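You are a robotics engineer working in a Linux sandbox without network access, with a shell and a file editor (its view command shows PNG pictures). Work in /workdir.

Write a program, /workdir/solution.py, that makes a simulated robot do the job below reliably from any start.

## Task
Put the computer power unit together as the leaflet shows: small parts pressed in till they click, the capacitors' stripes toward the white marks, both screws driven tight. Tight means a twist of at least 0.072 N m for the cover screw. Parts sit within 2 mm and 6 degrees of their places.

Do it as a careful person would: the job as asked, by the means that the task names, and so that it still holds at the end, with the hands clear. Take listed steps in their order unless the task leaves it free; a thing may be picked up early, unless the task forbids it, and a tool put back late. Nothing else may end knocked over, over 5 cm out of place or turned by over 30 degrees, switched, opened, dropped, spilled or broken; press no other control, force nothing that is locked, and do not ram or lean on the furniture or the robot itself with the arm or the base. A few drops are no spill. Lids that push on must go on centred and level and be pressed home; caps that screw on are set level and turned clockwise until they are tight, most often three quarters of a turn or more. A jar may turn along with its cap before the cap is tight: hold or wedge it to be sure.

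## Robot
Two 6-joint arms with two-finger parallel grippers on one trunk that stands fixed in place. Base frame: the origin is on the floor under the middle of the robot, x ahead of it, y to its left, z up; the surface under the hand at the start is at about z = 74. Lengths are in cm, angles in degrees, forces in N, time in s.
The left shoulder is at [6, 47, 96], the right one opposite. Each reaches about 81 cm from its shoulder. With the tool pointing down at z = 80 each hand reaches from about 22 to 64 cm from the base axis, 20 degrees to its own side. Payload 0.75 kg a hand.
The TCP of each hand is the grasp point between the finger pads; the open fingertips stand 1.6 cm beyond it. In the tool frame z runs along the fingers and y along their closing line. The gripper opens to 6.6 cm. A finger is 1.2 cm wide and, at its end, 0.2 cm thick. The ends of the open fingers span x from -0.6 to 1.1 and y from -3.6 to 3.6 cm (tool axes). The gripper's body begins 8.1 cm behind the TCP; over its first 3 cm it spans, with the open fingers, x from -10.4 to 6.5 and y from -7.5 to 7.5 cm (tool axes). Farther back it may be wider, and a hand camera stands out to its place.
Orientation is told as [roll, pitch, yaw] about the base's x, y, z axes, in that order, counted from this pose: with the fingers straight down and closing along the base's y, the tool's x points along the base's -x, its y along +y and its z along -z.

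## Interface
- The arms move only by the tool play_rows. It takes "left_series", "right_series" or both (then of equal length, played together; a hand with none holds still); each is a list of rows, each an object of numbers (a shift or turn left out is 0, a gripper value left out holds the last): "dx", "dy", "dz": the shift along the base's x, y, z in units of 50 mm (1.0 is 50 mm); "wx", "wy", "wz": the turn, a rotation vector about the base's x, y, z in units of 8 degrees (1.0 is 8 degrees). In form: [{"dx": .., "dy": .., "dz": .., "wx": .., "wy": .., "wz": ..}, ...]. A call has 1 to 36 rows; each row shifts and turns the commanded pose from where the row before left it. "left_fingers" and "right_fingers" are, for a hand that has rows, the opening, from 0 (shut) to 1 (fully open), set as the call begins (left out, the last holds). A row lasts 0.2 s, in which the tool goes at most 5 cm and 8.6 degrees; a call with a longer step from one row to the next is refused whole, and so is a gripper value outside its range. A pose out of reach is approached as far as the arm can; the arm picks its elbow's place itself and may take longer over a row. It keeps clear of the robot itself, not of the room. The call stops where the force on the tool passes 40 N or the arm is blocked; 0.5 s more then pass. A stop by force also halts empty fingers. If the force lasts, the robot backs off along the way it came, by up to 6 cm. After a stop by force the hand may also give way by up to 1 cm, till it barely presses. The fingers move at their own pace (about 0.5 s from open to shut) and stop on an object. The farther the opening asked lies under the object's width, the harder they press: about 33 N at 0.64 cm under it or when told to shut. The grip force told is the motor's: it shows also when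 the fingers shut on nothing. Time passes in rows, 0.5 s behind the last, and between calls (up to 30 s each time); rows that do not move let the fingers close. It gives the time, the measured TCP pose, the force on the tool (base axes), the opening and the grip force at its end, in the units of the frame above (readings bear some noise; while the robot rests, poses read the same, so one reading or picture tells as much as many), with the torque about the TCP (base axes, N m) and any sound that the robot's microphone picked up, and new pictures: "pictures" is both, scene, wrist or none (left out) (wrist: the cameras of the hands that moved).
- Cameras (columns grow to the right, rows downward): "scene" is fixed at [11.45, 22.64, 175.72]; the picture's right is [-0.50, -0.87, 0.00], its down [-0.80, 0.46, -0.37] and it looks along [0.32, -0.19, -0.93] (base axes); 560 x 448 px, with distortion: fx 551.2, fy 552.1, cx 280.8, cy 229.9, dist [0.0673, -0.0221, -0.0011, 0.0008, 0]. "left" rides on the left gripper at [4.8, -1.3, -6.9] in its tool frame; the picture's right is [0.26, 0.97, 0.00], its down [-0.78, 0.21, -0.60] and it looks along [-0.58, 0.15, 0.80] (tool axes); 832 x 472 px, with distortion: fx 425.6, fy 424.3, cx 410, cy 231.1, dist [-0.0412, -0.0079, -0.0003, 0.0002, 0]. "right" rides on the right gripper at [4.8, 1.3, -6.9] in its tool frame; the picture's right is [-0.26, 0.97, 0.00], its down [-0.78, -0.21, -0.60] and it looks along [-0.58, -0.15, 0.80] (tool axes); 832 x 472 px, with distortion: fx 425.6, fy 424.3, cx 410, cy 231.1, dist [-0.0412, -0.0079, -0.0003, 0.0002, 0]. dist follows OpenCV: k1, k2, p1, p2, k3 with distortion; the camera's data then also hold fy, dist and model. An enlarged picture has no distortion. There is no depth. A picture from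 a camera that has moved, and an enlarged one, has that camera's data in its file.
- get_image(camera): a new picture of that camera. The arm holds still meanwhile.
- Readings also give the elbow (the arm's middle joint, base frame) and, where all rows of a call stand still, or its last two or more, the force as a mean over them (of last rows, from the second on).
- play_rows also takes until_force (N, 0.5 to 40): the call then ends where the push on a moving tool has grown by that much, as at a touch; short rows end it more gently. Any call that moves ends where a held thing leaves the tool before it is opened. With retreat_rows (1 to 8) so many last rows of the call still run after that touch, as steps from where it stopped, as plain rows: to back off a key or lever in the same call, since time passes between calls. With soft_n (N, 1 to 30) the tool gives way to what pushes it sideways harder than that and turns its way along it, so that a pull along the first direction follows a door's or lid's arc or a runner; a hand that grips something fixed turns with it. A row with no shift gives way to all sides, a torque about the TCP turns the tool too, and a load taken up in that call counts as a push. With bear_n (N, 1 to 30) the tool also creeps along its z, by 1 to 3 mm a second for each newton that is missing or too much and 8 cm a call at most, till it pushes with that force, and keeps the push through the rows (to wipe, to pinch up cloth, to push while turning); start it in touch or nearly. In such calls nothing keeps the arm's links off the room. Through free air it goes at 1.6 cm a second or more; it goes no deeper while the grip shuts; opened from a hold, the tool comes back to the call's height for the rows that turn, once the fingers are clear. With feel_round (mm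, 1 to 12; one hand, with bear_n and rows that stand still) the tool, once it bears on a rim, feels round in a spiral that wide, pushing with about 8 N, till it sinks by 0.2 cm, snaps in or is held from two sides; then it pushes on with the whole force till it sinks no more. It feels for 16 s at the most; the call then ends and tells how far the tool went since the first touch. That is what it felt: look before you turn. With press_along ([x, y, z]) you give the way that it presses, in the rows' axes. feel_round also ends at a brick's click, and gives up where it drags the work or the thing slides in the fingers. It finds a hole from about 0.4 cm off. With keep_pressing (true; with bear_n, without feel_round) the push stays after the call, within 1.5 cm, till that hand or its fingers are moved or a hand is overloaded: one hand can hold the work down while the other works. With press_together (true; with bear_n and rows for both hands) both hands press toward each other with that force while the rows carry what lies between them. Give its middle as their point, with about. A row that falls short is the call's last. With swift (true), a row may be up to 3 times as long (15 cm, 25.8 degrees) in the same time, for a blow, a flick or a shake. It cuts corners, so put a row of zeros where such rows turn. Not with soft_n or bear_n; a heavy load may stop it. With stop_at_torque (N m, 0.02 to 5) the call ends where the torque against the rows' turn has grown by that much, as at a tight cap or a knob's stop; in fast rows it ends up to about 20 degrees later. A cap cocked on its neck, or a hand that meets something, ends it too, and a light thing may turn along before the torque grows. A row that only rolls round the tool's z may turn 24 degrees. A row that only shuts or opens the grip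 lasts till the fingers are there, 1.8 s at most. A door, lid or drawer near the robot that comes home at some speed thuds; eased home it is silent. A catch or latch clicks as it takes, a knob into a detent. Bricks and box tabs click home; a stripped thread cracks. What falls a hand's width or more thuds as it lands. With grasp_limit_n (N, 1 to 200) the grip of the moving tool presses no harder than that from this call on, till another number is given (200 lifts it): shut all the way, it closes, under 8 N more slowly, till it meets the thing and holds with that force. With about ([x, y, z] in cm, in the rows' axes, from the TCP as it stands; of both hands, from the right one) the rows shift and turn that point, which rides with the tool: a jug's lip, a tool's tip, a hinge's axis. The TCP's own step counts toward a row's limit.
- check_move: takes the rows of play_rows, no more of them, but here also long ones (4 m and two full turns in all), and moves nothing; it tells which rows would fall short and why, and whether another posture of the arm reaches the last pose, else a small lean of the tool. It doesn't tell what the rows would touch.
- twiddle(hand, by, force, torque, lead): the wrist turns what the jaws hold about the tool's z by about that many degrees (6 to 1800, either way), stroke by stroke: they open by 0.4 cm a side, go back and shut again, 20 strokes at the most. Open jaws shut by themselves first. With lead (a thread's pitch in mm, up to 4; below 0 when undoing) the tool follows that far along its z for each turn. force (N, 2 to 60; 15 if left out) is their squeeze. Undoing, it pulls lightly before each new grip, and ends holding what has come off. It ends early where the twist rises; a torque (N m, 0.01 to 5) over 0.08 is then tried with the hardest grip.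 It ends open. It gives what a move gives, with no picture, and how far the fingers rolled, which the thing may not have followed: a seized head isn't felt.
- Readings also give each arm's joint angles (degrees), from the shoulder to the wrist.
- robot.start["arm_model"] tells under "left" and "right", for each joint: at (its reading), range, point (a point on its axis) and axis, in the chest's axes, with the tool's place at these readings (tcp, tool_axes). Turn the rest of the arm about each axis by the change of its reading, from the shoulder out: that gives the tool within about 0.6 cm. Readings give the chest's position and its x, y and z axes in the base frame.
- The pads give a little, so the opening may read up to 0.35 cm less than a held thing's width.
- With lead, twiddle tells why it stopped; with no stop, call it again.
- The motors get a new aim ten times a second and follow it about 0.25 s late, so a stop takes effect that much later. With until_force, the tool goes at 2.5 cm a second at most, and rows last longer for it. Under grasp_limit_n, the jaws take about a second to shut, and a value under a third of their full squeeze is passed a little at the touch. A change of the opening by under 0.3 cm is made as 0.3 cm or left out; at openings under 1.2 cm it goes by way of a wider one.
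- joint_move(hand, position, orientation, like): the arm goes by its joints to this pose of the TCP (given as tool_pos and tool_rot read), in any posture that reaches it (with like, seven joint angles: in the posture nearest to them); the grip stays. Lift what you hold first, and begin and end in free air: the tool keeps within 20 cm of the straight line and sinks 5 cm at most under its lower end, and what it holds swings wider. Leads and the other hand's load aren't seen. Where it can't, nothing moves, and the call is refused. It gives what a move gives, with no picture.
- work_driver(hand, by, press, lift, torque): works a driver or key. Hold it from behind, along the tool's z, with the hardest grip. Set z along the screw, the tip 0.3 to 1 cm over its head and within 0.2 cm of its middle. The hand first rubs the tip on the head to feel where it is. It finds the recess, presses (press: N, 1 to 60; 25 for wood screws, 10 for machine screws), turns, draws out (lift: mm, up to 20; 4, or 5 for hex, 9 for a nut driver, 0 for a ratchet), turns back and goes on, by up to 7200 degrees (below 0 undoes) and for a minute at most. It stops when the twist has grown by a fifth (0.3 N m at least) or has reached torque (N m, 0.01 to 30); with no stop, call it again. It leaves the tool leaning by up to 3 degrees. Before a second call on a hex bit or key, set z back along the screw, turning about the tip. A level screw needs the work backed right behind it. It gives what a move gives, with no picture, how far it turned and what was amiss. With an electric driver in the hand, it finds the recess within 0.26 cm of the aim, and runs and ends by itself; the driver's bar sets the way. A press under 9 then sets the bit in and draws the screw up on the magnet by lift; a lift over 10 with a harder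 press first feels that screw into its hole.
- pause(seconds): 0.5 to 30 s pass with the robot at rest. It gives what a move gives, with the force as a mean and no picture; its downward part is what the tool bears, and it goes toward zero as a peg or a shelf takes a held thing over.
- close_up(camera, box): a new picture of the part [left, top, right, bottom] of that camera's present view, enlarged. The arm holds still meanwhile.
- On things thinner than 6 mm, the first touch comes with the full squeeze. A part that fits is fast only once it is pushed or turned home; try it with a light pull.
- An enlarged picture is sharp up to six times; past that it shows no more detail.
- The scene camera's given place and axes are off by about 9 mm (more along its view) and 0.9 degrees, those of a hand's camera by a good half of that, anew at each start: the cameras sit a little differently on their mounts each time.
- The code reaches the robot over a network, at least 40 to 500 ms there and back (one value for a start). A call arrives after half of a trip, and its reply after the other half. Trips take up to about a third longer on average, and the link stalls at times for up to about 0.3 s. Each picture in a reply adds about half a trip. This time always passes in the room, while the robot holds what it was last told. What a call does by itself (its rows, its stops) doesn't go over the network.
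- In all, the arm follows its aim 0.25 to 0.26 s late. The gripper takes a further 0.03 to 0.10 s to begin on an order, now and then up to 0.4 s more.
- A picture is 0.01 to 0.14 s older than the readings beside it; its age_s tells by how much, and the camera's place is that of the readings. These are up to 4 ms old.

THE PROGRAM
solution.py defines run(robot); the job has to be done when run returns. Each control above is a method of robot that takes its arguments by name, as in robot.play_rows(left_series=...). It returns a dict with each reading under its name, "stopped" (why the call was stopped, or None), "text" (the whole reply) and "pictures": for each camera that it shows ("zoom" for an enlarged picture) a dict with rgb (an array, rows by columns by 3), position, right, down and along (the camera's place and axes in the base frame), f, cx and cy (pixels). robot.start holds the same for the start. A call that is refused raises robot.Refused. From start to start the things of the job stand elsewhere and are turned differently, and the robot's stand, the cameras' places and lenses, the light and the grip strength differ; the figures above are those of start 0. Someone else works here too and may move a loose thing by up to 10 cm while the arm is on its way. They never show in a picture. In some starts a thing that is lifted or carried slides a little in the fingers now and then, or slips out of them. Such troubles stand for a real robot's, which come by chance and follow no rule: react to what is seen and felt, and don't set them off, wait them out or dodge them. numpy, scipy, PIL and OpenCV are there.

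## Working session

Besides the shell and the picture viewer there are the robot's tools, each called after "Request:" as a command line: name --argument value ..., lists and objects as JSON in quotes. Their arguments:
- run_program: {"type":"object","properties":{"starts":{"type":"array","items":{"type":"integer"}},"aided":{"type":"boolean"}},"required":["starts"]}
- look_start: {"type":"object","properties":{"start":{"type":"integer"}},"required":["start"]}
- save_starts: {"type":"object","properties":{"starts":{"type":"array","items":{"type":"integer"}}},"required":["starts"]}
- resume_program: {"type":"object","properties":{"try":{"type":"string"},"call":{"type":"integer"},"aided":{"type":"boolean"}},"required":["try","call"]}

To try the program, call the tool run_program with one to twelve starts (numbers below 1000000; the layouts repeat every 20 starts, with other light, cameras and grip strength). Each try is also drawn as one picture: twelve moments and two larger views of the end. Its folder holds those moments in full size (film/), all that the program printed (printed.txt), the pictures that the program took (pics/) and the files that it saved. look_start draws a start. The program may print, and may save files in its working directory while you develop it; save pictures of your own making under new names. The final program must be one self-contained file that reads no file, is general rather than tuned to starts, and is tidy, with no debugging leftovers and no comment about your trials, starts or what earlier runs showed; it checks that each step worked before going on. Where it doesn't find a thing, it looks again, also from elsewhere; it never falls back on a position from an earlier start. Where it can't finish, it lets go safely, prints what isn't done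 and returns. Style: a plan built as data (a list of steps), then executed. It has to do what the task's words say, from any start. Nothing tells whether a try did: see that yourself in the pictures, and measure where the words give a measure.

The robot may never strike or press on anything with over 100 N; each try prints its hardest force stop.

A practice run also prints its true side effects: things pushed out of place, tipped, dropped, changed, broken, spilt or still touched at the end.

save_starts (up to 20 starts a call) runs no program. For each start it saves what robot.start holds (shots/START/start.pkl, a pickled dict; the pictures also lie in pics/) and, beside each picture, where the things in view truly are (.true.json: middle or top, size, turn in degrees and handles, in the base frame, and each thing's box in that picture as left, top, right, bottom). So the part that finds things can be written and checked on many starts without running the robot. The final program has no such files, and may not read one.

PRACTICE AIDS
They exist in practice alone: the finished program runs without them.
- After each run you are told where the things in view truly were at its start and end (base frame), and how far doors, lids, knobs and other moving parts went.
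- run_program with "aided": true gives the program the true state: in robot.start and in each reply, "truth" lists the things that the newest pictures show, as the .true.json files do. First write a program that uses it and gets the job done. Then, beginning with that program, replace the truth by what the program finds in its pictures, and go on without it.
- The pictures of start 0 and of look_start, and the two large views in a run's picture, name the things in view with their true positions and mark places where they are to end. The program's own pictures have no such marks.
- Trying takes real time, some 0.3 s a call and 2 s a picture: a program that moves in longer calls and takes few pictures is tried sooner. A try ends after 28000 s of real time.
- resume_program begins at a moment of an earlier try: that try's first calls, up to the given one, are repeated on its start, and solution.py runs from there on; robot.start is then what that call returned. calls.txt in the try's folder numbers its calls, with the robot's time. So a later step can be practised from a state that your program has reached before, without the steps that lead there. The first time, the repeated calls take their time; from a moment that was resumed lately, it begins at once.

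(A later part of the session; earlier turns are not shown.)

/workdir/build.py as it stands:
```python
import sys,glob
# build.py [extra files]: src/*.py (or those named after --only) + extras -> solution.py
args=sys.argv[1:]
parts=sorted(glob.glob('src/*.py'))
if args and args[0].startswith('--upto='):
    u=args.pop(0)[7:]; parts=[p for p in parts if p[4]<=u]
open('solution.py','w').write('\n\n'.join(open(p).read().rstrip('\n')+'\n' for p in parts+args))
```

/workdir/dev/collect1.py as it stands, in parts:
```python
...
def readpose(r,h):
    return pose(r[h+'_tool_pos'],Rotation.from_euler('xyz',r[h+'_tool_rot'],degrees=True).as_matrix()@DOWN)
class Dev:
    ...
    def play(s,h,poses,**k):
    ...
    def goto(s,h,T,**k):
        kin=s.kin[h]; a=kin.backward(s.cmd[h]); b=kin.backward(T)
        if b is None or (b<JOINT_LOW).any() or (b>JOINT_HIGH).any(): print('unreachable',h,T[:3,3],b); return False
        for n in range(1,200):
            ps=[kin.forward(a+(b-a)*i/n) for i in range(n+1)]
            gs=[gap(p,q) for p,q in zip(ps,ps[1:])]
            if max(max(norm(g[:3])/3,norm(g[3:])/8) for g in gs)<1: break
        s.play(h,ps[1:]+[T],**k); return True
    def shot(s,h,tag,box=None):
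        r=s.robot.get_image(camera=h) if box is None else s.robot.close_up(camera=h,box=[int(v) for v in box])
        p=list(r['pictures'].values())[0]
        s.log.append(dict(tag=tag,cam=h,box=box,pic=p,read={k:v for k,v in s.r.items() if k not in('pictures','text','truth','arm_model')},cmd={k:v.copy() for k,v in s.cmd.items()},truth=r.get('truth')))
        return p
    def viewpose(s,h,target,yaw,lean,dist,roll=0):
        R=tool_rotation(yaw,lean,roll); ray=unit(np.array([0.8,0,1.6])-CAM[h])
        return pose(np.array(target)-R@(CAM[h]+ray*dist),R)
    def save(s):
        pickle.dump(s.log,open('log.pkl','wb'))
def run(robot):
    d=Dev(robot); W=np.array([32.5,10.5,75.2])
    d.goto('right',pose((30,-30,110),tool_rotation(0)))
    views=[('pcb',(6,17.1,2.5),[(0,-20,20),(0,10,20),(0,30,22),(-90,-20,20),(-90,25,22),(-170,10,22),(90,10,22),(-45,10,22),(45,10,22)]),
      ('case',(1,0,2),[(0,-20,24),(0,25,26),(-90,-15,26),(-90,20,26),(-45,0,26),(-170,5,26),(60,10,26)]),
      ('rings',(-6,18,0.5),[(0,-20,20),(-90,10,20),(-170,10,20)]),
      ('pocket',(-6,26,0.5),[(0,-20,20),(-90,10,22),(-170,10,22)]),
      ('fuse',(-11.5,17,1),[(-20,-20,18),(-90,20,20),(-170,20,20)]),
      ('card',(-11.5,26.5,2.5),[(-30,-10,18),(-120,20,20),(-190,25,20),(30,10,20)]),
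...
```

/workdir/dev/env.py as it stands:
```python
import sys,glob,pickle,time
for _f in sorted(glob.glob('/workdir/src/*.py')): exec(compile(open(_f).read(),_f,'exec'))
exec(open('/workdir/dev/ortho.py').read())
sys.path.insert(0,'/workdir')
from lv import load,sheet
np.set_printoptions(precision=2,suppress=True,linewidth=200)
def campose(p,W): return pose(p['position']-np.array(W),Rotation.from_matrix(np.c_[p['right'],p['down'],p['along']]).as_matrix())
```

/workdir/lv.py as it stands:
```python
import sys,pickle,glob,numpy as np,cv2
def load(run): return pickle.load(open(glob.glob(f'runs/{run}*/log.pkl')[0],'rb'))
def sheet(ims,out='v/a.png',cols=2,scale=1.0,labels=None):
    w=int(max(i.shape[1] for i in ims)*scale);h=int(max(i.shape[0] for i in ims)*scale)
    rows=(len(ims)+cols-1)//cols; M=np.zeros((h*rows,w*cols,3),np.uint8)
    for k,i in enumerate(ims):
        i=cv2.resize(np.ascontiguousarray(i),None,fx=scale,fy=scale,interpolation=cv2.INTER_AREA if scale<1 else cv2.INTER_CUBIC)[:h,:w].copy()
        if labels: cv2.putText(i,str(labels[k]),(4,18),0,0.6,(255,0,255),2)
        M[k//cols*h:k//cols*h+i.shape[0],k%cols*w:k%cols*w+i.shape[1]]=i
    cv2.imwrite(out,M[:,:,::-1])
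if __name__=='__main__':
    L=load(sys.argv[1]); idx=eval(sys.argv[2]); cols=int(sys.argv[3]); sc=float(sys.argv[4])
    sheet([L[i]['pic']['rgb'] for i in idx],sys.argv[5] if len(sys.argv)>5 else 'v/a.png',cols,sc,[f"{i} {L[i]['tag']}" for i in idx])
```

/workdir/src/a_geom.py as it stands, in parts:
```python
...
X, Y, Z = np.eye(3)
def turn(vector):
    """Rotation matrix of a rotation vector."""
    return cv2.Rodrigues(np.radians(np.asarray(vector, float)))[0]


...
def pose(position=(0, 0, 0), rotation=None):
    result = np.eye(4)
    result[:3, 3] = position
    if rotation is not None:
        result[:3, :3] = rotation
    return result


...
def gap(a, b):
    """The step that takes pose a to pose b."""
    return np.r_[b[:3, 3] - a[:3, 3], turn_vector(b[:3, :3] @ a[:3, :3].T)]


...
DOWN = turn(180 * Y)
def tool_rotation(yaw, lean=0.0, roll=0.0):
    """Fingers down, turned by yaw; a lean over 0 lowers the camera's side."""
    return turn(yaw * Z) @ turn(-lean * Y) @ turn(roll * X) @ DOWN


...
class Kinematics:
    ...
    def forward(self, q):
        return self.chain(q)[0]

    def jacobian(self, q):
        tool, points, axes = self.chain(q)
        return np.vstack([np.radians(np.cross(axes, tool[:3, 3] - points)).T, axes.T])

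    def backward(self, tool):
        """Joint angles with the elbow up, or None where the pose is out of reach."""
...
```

View /workdir/v/a.png

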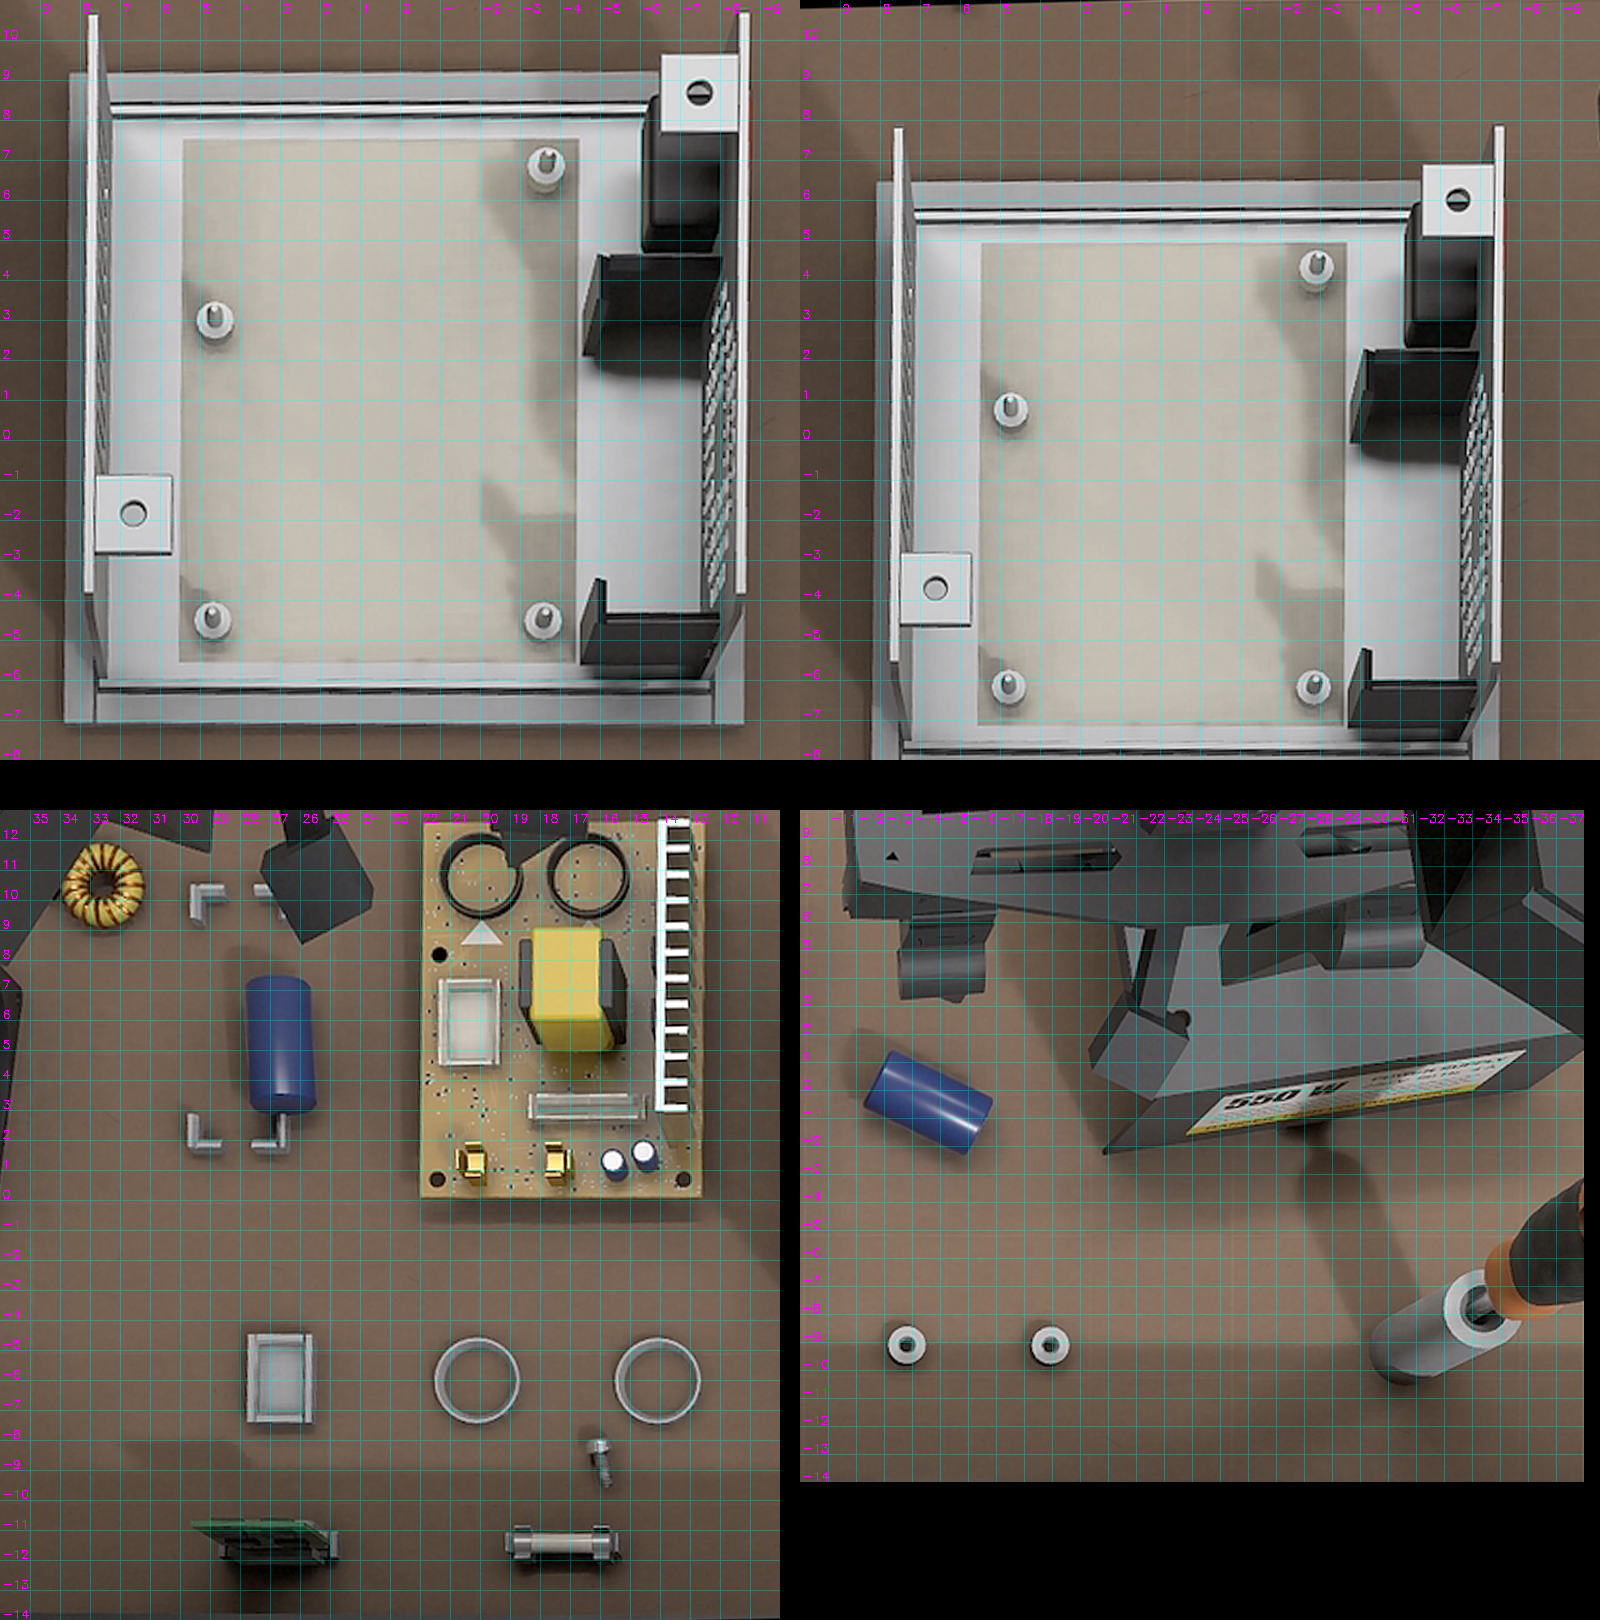

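```bash
cd /workdir; python3 - <<'E'
s=open('dev/collect1.py').read()
open('dev/devlib.py','w').write(s[:s.index('def run(robot)')])
E
cat > dev/collect2.py <<'E'
def run(robot):
    np.set_printoptions(precision=2,suppress=True,linewidth=200)
    d=Dev(robot)
    d.goto('right',pose((30,-35,110),tool_rotation(0)))
    out=[]
    for h,P in (('left',pose((35,25,100),tool_rotation(0))),('left',pose((46,8,98),tool_rotation(-20,20))),('right',pose((35,-25,104),tool_rotation(0)))):
        d.goto(h,P); kin=d.kin[h]; q0=kin.backward(P)
        def meas():
            r=d.play(h,[d.cmd[h]]*4); q=kin.backward(readpose(r,h))
            J=kin.jacobian(q); tau=np.degrees(J[:3].T)@np.array(r[h+'_mean force'])/100+J[3:].T@np.array(r[h+'_moment'])
            return q-kin.backward(d.cmd[h]),tau
        res=[]
        for s in (1,-1,1,-1):
            d.play(h,[kin.forward(q0-s*2.5)]*2)
            d.play(h,[kin.forward(q0-s*2.5*(1-i/8)) for i in range(1,9)])
            e,t=meas(); print(h,s,e,t); res.append((e,t))
        b=(res[1][0]+res[3][0]-res[0][0]-res[2][0])/4; tb=(res[1][1]+res[3][1]-res[0][1]-res[2][1])/4
        print('band',b,'tau',tb,'K',tb/b)
        for amp,hold in ((1.5,1),(2.5,1),(1.5,2)):
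          es=[]
          for s in (1,-1,1,-1):
            d.play(h,[kin.forward(q0-s*2.5)]*2); d.play(h,[kin.forward(q0)]*2)
            n=12 if hold==1 else 8
            d.play(h,[kin.forward(q0+np.abs(b)*amp*(1-i/n)*(-1)**i) for i in range(n+1) for _ in range(hold)])
            es.append(gap(P,readpose(d.r,h)))
          print('dither',amp,hold,np.mean(es,0),np.std(es,0))
        if h=='left': d.goto(h,pose((35,25,105),tool_rotation(0)))
    if abs(robot.start['left_tool_pos'][0]-31.78)>0.2: return
    d.goto('right',pose((30,-40,110),tool_rotation(0)))
    for roll in (0,90,180):
        T=pose((33,8,104),turn(-80*Z)@turn(-88*Y)@DOWN@turn((roll-90)*Z))
        if d.goto('left',T):
            for op in (1,0):
                d.play('left',[d.cmd['left']]*3,left_fingers=op)
                d.shot('scene','grip',[160,130,330,266])
    for h,T in (('left',pose((50,15,100),tool_rotation(0,35))),('right',pose((50,-3,100),tool_rotation(0,35)))):
        d.goto(h,T)
        for op in (1,0.75,0.5,0.3,0.15,0):
            d.play(h,[d.cmd[h]]*3,**{h+'_fingers':op}); d.shot(h,'fing'); 
            if op in (0.3,0.15): d.shot(h,'fing',[290,70,560,224])
        if h=='left': d.goto(h,pose((35,35,105),tool_rotation(0)))
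    d.save()
E
python3 build.py --upto=a dev/devlib.py dev/collect2.py
```

```text
(no output)
```

Request:
run_program --starts '[1,5]'

```text
start 1: the program crashed; ended at 93 s after 53 calls; force stops 0; side effects: none; picture: runs/007_start1/film.png
truly, at the start (base frame, cm): supply board middle [38.5, 27.6, 78.6], turned -90.0 degrees; case fan middle [35.8, 47.6, 79.2], turned 83.0 degrees; supply cover middle [38.6, -16.2, 79.8], turned -81.0 degrees; ceramic fuse middle [21.0, 27.5, 76.3], turned -90.0 degrees; copper choke middle [43.1, 43.4, 75.8], turned -118.0 degrees; control card middle [21.0, 37.0, 77.8], turned -90.0 degrees; capacitor middle [31.9, -3.6, 76.3], turned -26.0 degrees; capacitor middle [37.4, 37.0, 76.3], turned 93.0 degrees; cover screw middle [23.8, 26.3, 75.5], turned 138.0 degrees; cover screw middle [47.0, 16.2, 75.5], turned -18.0 degrees; cross screwdriver middle [23.8, -20.9, 85.4], turned -114.0 degrees; steel supply case middle [33.5, 10.4, 79.3], turned -90.0 degrees; brown work board middle [32.5, 10.5, 78.3], turned -90.0 degrees; power unit leaflet middle [63.6, 7.0, 87.3], turned -91.0 degrees
truly, at the end (base frame, cm): supply board middle [38.5, 27.6, 78.6], turned -90.0 degrees; case fan middle [35.8, 47.6, 79.2], turned 83.0 degrees; supply cover middle [38.6, -16.2, 79.8], turned -81.0 degrees; ceramic fuse middle [21.0, 27.5, 76.3], turned -90.0 degrees; copper choke middle [43.1, 43.4, 75.8], turned -118.0 degrees; control card middle [21.0, 37.0, 77.8], turned -90.0 degrees; capacitor middle [31.9, -3.6, 76.3], turned -26.0 degrees; capacitor middle [37.4, 37.0, 76.3], turned 93.0 degrees; cover screw middle [23.8, 26.3, 75.5], turned 138.0 degrees; cover screw middle [47.0, 16.2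, 75.5], turned -18.0 degrees; power unit leaflet middle [63.6, 7.0, 87.3], turned -91.0 degrees; steel supply case middle [33.5, 10.4, 79.3], turned -90.0 degrees; brown work board middle [32.5, 10.5, 78.3], turned -90.0 degrees; cross screwdriver middle [23.8, -20.9, 85.4], turned -114.0 degrees
left 1 [-0.33 -0.8   0.49  0.06 -0.6  -0.45] [-0.14 -1.2  -1.18 -0.22 -0.23 -0.08]
left -1 [ 0.48  0.59  0.68 -0.02  0.01  0.58] [ 0.36  1.51  0.64  0.36 -0.32  0.12]
left 1 [-0.15 -0.78  0.27 -0.17 -0.36 -0.12] [-0.2  -1.19 -1.15 -0.21 -0.18 -0.07]
left -1 [ 0.46  0.39  0.99 -0.08 -0.18  0.58] [0.32 1.65 1.29 0.3  0.04 0.1 ]
band [ 0.36  0.64  0.23 -0.    0.2   0.43] tau [0.26 1.39 1.06 0.27 0.03 0.09] K [    0.72     2.16     4.69 -1167.02     0.17     0.21]
dither 1.5 1 [-0.15  0.06 -0.29  0.2   0.2  -0.13] [0.11 0.07 0.21 0.26 0.41 0.04]
dither 2.5 1 [-0.12  0.   -0.21  0.15  0.22 -0.18] [0.08 0.09 0.05 0.15 0.19 0.08]
dither 1.5 2 [-0.09  0.1  -0.25  0.3   0.3  -0.1 ] [0.06 0.03 0.11 0.12 0.23 0.1 ]
Traceback (most recent call last):
  File "solution.py", line 178, in run
    d.play(h,[kin.forward(q0-s*2.5)]*2)
    ~~~~~~^^^^^^^^^^^^^^^^^^^^^^^^^^^^^
  File "solution.py", line 142, in play
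    s.r=s.robot.play_rows(**{h+'_series':rows[:36]},**k); rows=rows[36:]
        ~~~~~~~~~~~~~~~~~^^^^^^^^^^^^^^^^^^^^^^^^^^^^^^^
Refused: row 1 steps farther than a row can; nothing moved

start 5: the program crashed; ended at 92 s after 53 calls; force stops 0; side effects: none; picture: runs/007_start5/film.png
truly, at the start (base frame, cm): supply board middle [53.5, 17.6, 78.6], turned -90.0 degrees; case fan middle [50.9, 33.6, 79.2], turned -121.0 degrees; supply cover middle [52.7, -22.7, 79.8], turned -78.0 degrees; ceramic fuse middle [36.0, 17.5, 76.3], turned -90.0 degrees; copper choke middle [38.1, 6.1, 75.8], turned -46.0 degrees; control card middle [36.0, 27.0, 77.8], turned -90.0 degrees; capacitor middle [42.1, 32.8, 76.3], turned -177.0 degrees; capacitor middle [35.7, 1.5, 76.3], turned 126.0 degrees; cover screw middle [35.7, 10.1, 75.5], turned 67.0 degrees; cover screw middle [43.0, -10.9, 75.5], turned -112.0 degrees; steel supply case middle [48.5, 0.4, 79.3], turned -90.0 degrees; cross screwdriver middle [38.8, -30.9, 85.4], turned -115.0 degrees; brown work board middle [47.5, 0.5, 78.3], turned -90.0 degrees; power unit leaflet middle [77.6, 7.3, 87.3], turned -86.0 degrees
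truly, at the end (base frame, cm): supply board middle [53.5, 17.6, 78.6], turned -90.0 degrees; case fan middle [50.9, 33.6, 79.2], turned -121.0 degrees; supply cover middle [52.7, -22.7, 79.8], turned -78.0 degrees; ceramic fuse middle [36.0, 17.5, 76.3], turned -90.0 degrees; copper choke middle [38.1, 6.1, 75.8], turned -46.0 degrees; control card middle [36.0, 27.0, 77.8], turned -90.0 degrees; capacitor middle [42.1, 32.8, 76.3], turned -177.0 degrees; capacitor middle [35.7, 1.5, 76.3], turned 126.0 degrees; cover screw middle [35.7, 10.1, 75.5], turned 67.0 degrees; cover screw middle [43.0, -10.9, 75.5], turned -112.0 degrees; steel supply case middle [48.5, 0.4, 79.3], turned -90.0 degrees; brown work board middle [47.5, 0.5, 78.3], turned -90.0 degrees; cross screwdriver middle [38.8, -30.9, 85.4], turned -115.0 degrees; power unit leaflet middle [77.6, 7.3, 87.3], turned -86.0 degrees
left 1 [-0.3  -0.8  -0.31 -0.35 -0.01 -0.04] [-0.32 -1.1  -1.05 -0.31 -0.19 -0.12]
left -1 [ 0.36  0.56  0.21 -0.15  0.35  0.18] [ 0.29  1.77  1.2   0.33 -0.2   0.12]
left 1 [-0.12 -0.54 -0.45 -0.44 -0.06  0.16] [-0.3  -1.16 -1.07 -0.32 -0.19 -0.1 ]
left -1 [ 0.54  0.49  0.45 -0.21  0.1   0.58] [ 0.39  1.65  0.83  0.32 -0.23  0.09]
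band [0.33 0.6  0.35 0.11 0.13 0.16] tau [ 0.32  1.42  1.04  0.32 -0.01  0.11] K [ 0.98  2.37  2.93  3.02 -0.11  0.67]
dither 1.5 1 [-0.14  0.01  0.    0.38  0.1  -0.1 ] [0.08 0.04 0.09 0.08 0.12 0.1 ]
dither 2.5 1 [-0.13 -0.07 -0.02  0.38  0.1  -0.15] [0.01 0.05 0.09 0.08 0.12 0.17]
dither 1.5 2 [ 0.04 -0.02  0.02  0.32 -0.08 -0.02] [0.03 0.05 0.02 0.18 0.08 0.11]
Traceback (most recent call last):
  File "solution.py", line 178, in run
    d.play(h,[kin.forward(q0-s*2.5)]*2)
    ~~~~~~^^^^^^^^^^^^^^^^^^^^^^^^^^^^^
  File "solution.py", line 142, in play
    s.r=s.robot.play_rows(**{h+'_series':rows[:36]},**k); rows=rows[36:]
        ~~~~~~~~~~~~~~~~~^^^^^^^^^^^^^^^^^^^^^^^^^^^^^^^
Refused: row 1 steps farther than a row can; nothing moved
```

```bash
cd /workdir; ls -d runs/*; grep -hE "band|dither|unreach|STOP" runs/007*/printed.txt runs/008*/printed.txt; python3 lv.py 007 "range(6)" 3 1
```

```text
runs/002_start1
runs/003_start1
runs/004_start1
runs/005_start1
runs/006_start1
runs/007_start1
runs/007_start5
band [ 0.36  0.64  0.23 -0.    0.2   0.43] tau [0.26 1.39 1.06 0.27 0.03 0.09] K [    0.72     2.16     4.69 -1167.02     0.17     0.21]
dither 1.5 1 [-0.15  0.06 -0.29  0.2   0.2  -0.13] [0.11 0.07 0.21 0.26 0.41 0.04]
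dither 2.5 1 [-0.12  0.   -0.21  0.15  0.22 -0.18] [0.08 0.09 0.05 0.15 0.19 0.08]
dither 1.5 2 [-0.09  0.1  -0.25  0.3   0.3  -0.1 ] [0.06 0.03 0.11 0.12 0.23 0.1 ]
band [0.33 0.6  0.35 0.11 0.13 0.16] tau [ 0.32  1.42  1.04  0.32 -0.01  0.11] K [ 0.98  2.37  2.93  3.02 -0.11  0.67]
dither 1.5 1 [-0.14  0.01  0.    0.38  0.1  -0.1 ] [0.08 0.04 0.09 0.08 0.12 0.1 ]
dither 2.5 1 [-0.13 -0.07 -0.02  0.38  0.1  -0.15] [0.01 0.05 0.09 0.08 0.12 0.17]
dither 1.5 2 [ 0.04 -0.02  0.02  0.32 -0.08 -0.02] [0.03 0.05 0.02 0.18 0.08 0.11]grep: runs/008*/printed.txt: No such file or directory
Traceback (most recent call last):
  File "/workdir/lv.py", line 12, in <module>
    L=load(sys.argv[1]); idx=eval(sys.argv[2]); cols=int(sys.argv[3]); sc=float(sys.argv[4])
  File "/workdir/lv.py", line 2, in load
    def load(run): return pickle.load(open(glob.glob(f'runs/{run}*/log.pkl')[0],'rb'))
                                           ~~~~~~~~~~~~~~~~~~~~~~~~~~~~~~~~~^^^
IndexError: list index out of range
```

View /workdir/v/a.png

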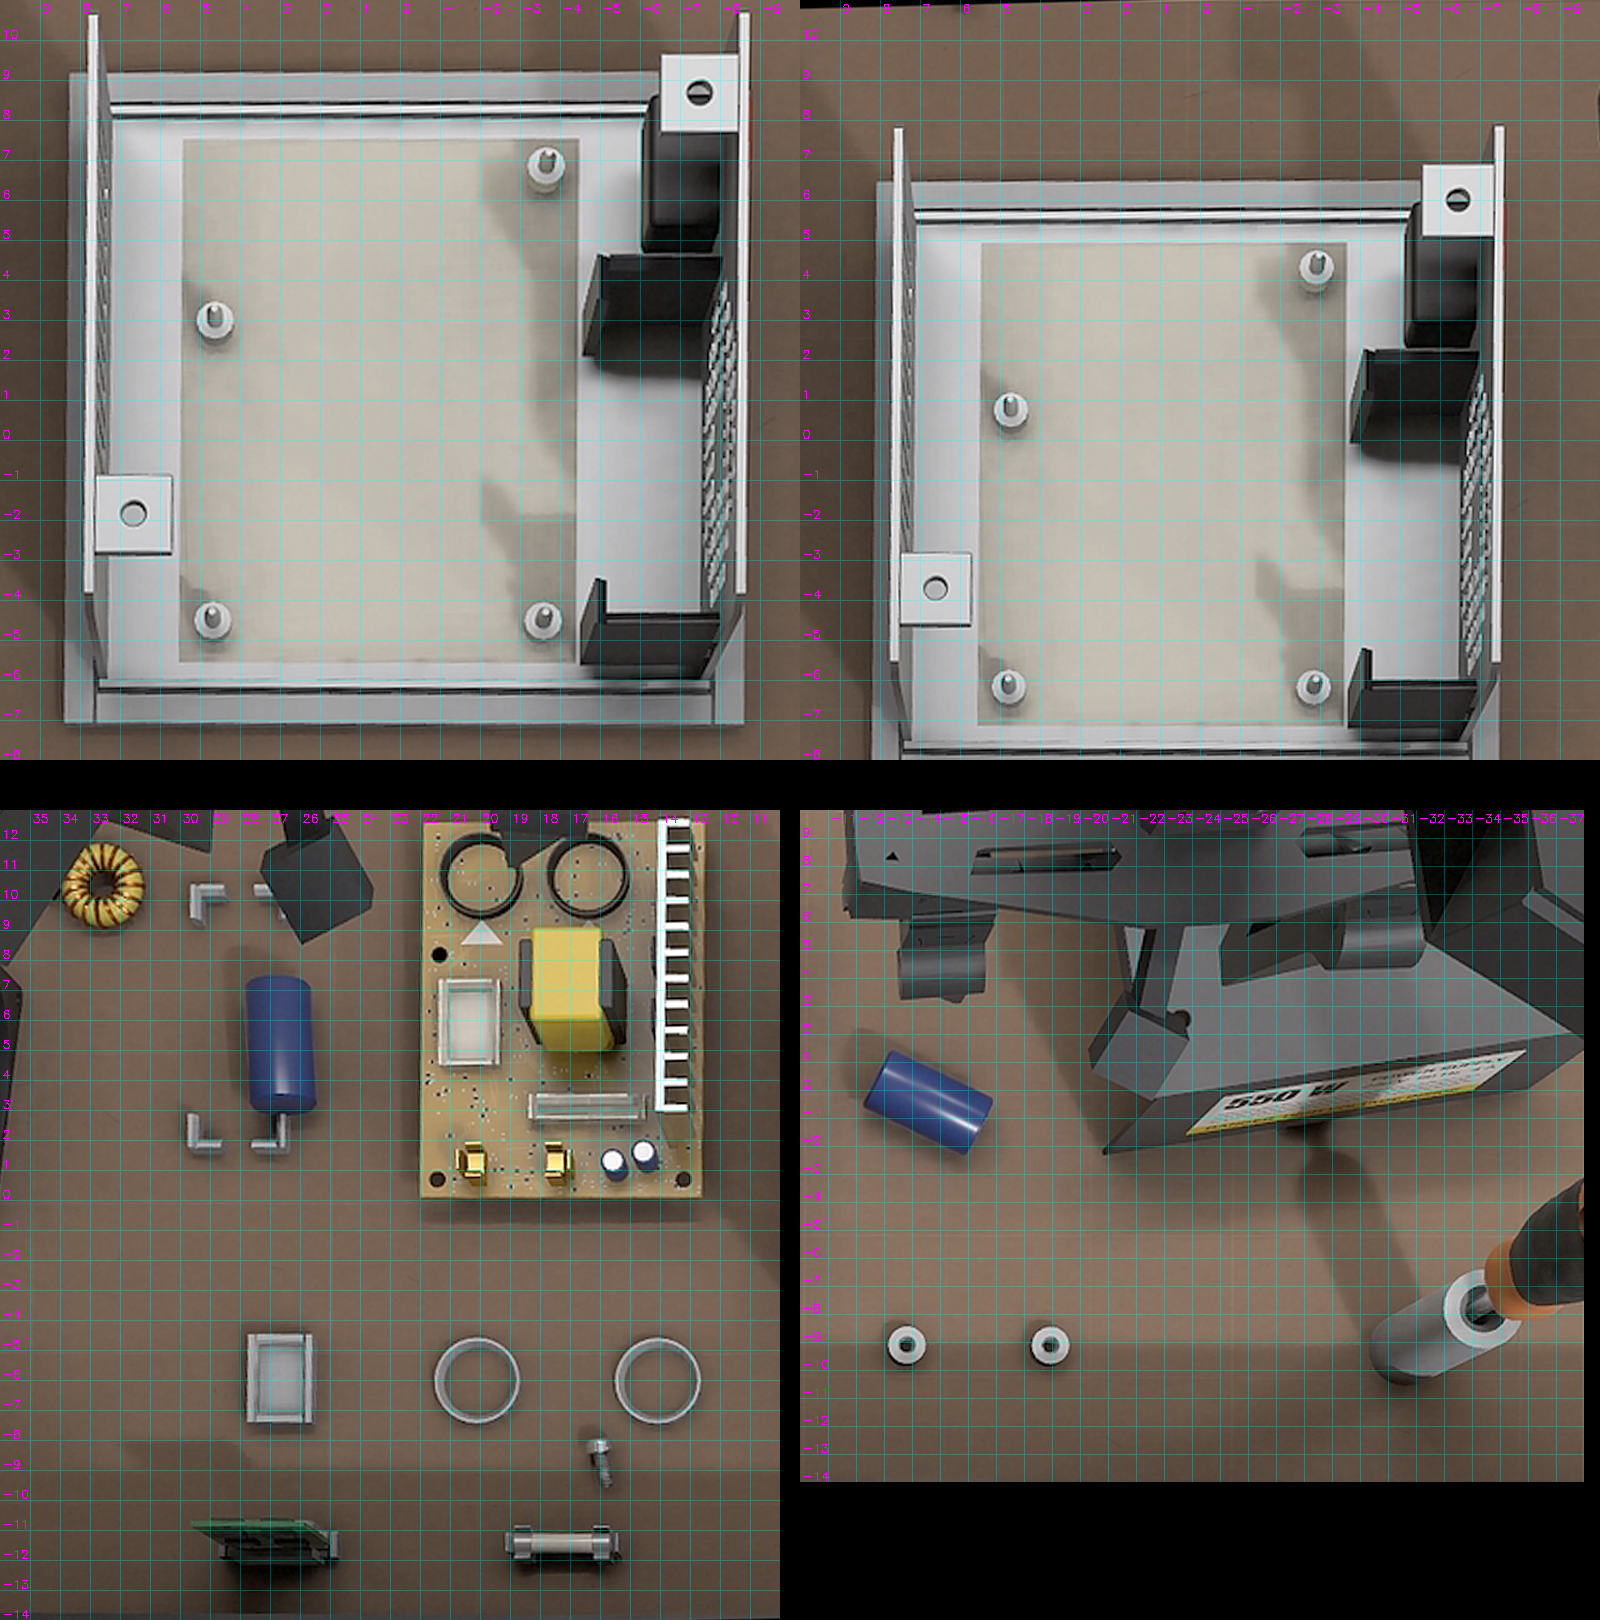

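```bash
cd /workdir
cat > dev/collect2.py <<'E'
def run(robot):
    d=Dev(robot); rng=np.random.default_rng(1)
    one=abs(robot.start['left_tool_pos'][0]-31.78)<0.2
    W=np.array([32.5,10.5,75.2] if one else [47.5,0.5,75.2])
    d.goto('right',pose((30,-40,110),tool_rotation(0)))
    h='left'; kin=d.kin[h]
    P=d.viewpose(h,W+(6,17.1,2),-10,0 if one else 15,19); d.goto(h,P); q0=kin.backward(P)
    b=np.array([0.35,0.62,0.35,0.3,0.35,0.4])
    for mode in ('plain','dither','slow'):
        for k in range(16):
            q=q0+rng.uniform(-1,1,6)*(1.5 if k<8 else 0.5)
            ps=[kin.forward(q)]*2
            if mode=='dither': ps+=[kin.forward(q+b*2.5*(1-i/12)*(-1)**i) for i in range(13)]
            if mode=='slow': ps+=[kin.forward(q+b*1.5*(1-i/10)*(-1)**i) for i in range(11) for _ in range(2)]
            d.play(h,ps+[ps[-1]]*2); d.shot(h,mode,[230,10,600,220])
            if k%4==3: d.play(h,[d.cmd[h]]*5); d.shot(h,'still',[230,10,600,220])
    if one:
      for roll in (0,90,180):
        T=pose((33,8,104),turn(-80*Z)@turn(-88*Y)@DOWN@turn((roll-90)*Z))
        if d.goto('left',T):
            for op in (1,0):
                d.play('left',[d.cmd['left']]*3,left_fingers=op)
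                d.shot('scene','grip',[150,110,350,270])
    for h,T in (('left',pose((W[0]+10,15,100),tool_rotation(0,25))),('right',pose((W[0]+10,-3,100),tool_rotation(0,25)))):
        d.goto(h,T)
        for op in (1,0.75,0.5,0.3,0.15,0):
            d.play(h,[d.cmd[h]]*3,**{h+'_fingers':op}); d.shot(h,'fing'); 
            if op in (0.3,0.15): d.shot(h,'fing',[290,70,560,224])
        if h=='left': d.goto(h,pose((35,35,105),tool_rotation(0)))
    d.save()
E
python3 build.py --upto=a dev/devlib.py dev/collect2.py
```

```text
(no output)
```

Request:
run_program --starts '[1,5]'

```text
start 1: the program ran to its end; ended at 270 s after 168 calls; force stops 0; side effects: none; picture: runs/008_start1/film.png
truly, at the start (base frame, cm): supply board middle [38.5, 27.6, 78.6], turned -90.0 degrees; case fan middle [35.8, 47.6, 79.2], turned 83.0 degrees; supply cover middle [38.6, -16.2, 79.8], turned -81.0 degrees; ceramic fuse middle [21.0, 27.5, 76.3], turned -90.0 degrees; copper choke middle [43.1, 43.4, 75.8], turned -118.0 degrees; control card middle [21.0, 37.0, 77.8], turned -90.0 degrees; capacitor middle [31.9, -3.6, 76.3], turned -26.0 degrees; capacitor middle [37.4, 37.0, 76.3], turned 93.0 degrees; cover screw middle [23.8, 26.3, 75.5], turned 138.0 degrees; cover screw middle [47.0, 16.2, 75.5], turned -18.0 degrees; cross screwdriver middle [23.8, -20.9, 85.4], turned -114.0 degrees; steel supply case middle [33.5, 10.4, 79.3], turned -90.0 degrees; brown work board middle [32.5, 10.5, 78.3], turned -90.0 degrees; power unit leaflet middle [63.6, 7.0, 87.3], turned -91.0 degrees
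truly, at the end (base frame, cm): supply board middle [38.5, 27.6, 78.6], turned -90.0 degrees; case fan middle [35.8, 47.6, 79.2], turned 83.0 degrees; supply cover middle [38.6, -16.2, 79.8], turned -81.0 degrees; ceramic fuse middle [21.0, 27.5, 76.3], turned -90.0 degrees; copper choke middle [43.1, 43.4, 75.8], turned -118.0 degrees; control card middle [21.0, 37.0, 77.8], turned -90.0 degrees; capacitor middle [31.9, -3.6, 76.3], turned -26.0 degrees; capacitor middle [37.4, 37.0, 76.3], turned 93.0 degrees; cover screw middle [23.8, 26.3, 75.5], turned 138.0 degrees; cover screw middle [47.0, 16.2, 75.5], turned -18.0 degrees; steel supply case middle [33.5, 10.4, 79.3], turned -90.0 degrees; cross screwdriver middle [23.8, -20.9, 85.4], turned -114.0 degrees; power unit leaflet middle [63.6, 7.0, 87.3], turned -91.0 degrees; brown work board middle [32.5, 10.5, 78.3], turned -90.0 degrees

start 5: the program ran to its end; ended at 230 s after 152 calls; force stops 0; side effects: none; picture: runs/008_start5/film.png
truly, at the start (base frame, cm): supply board middle [53.5, 17.6, 78.6], turned -90.0 degrees; case fan middle [50.9, 33.6, 79.2], turned -121.0 degrees; supply cover middle [52.7, -22.7, 79.8], turned -78.0 degrees; ceramic fuse middle [36.0, 17.5, 76.3], turned -90.0 degrees; copper choke middle [38.1, 6.1, 75.8], turned -46.0 degrees; control card middle [36.0, 27.0, 77.8], turned -90.0 degrees; capacitor middle [42.1, 32.8, 76.3], turned -177.0 degrees; capacitor middle [35.7, 1.5, 76.3], turned 126.0 degrees; cover screw middle [35.7, 10.1, 75.5], turned 67.0 degrees; cover screw middle [43.0, -10.9, 75.5], turned -112.0 degrees; steel supply case middle [48.5, 0.4, 79.3], turned -90.0 degrees; cross screwdriver middle [38.8, -30.9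, 85.4], turned -115.0 degrees; brown work board middle [47.5, 0.5, 78.3], turned -90.0 degrees; power unit leaflet middle [77.6, 7.3, 87.3], turned -86.0 degrees
truly, at the end (base frame, cm): supply board middle [53.5, 17.6, 78.6], turned -90.0 degrees; case fan middle [50.9, 33.6, 79.2], turned -121.0 degrees; supply cover middle [52.7, -22.7, 79.8], turned -78.0 degrees; ceramic fuse middle [36.0, 17.5, 76.3], turned -90.0 degrees; copper choke middle [38.1, 6.1, 75.8], turned -46.0 degrees; control card middle [36.0, 27.0, 77.8], turned -90.0 degrees; capacitor middle [42.1, 32.8, 76.3], turned -177.0 degrees; capacitor middle [35.7, 1.5, 76.3], turned 126.0 degrees; cover screw middle [35.7, 10.1, 75.5], turned 67.0 degrees; cover screw middle [43.0, -10.9, 75.5], turned -112.0 degrees; cross screwdriver middle [38.8, -30.9, 85.4], turned -115.0 degrees
unreachable right [ 57.5  -3.  100. ] None
```

```bash
cd /workdir; rm v/a.png v/b.png; python3 lv.py 008_start1 "range(60,66)" 3 1;python3 lv.py 008_start1 "[66,68,69,70,71,72]" 2 1 v/b.png
```

```text
(no output)
```

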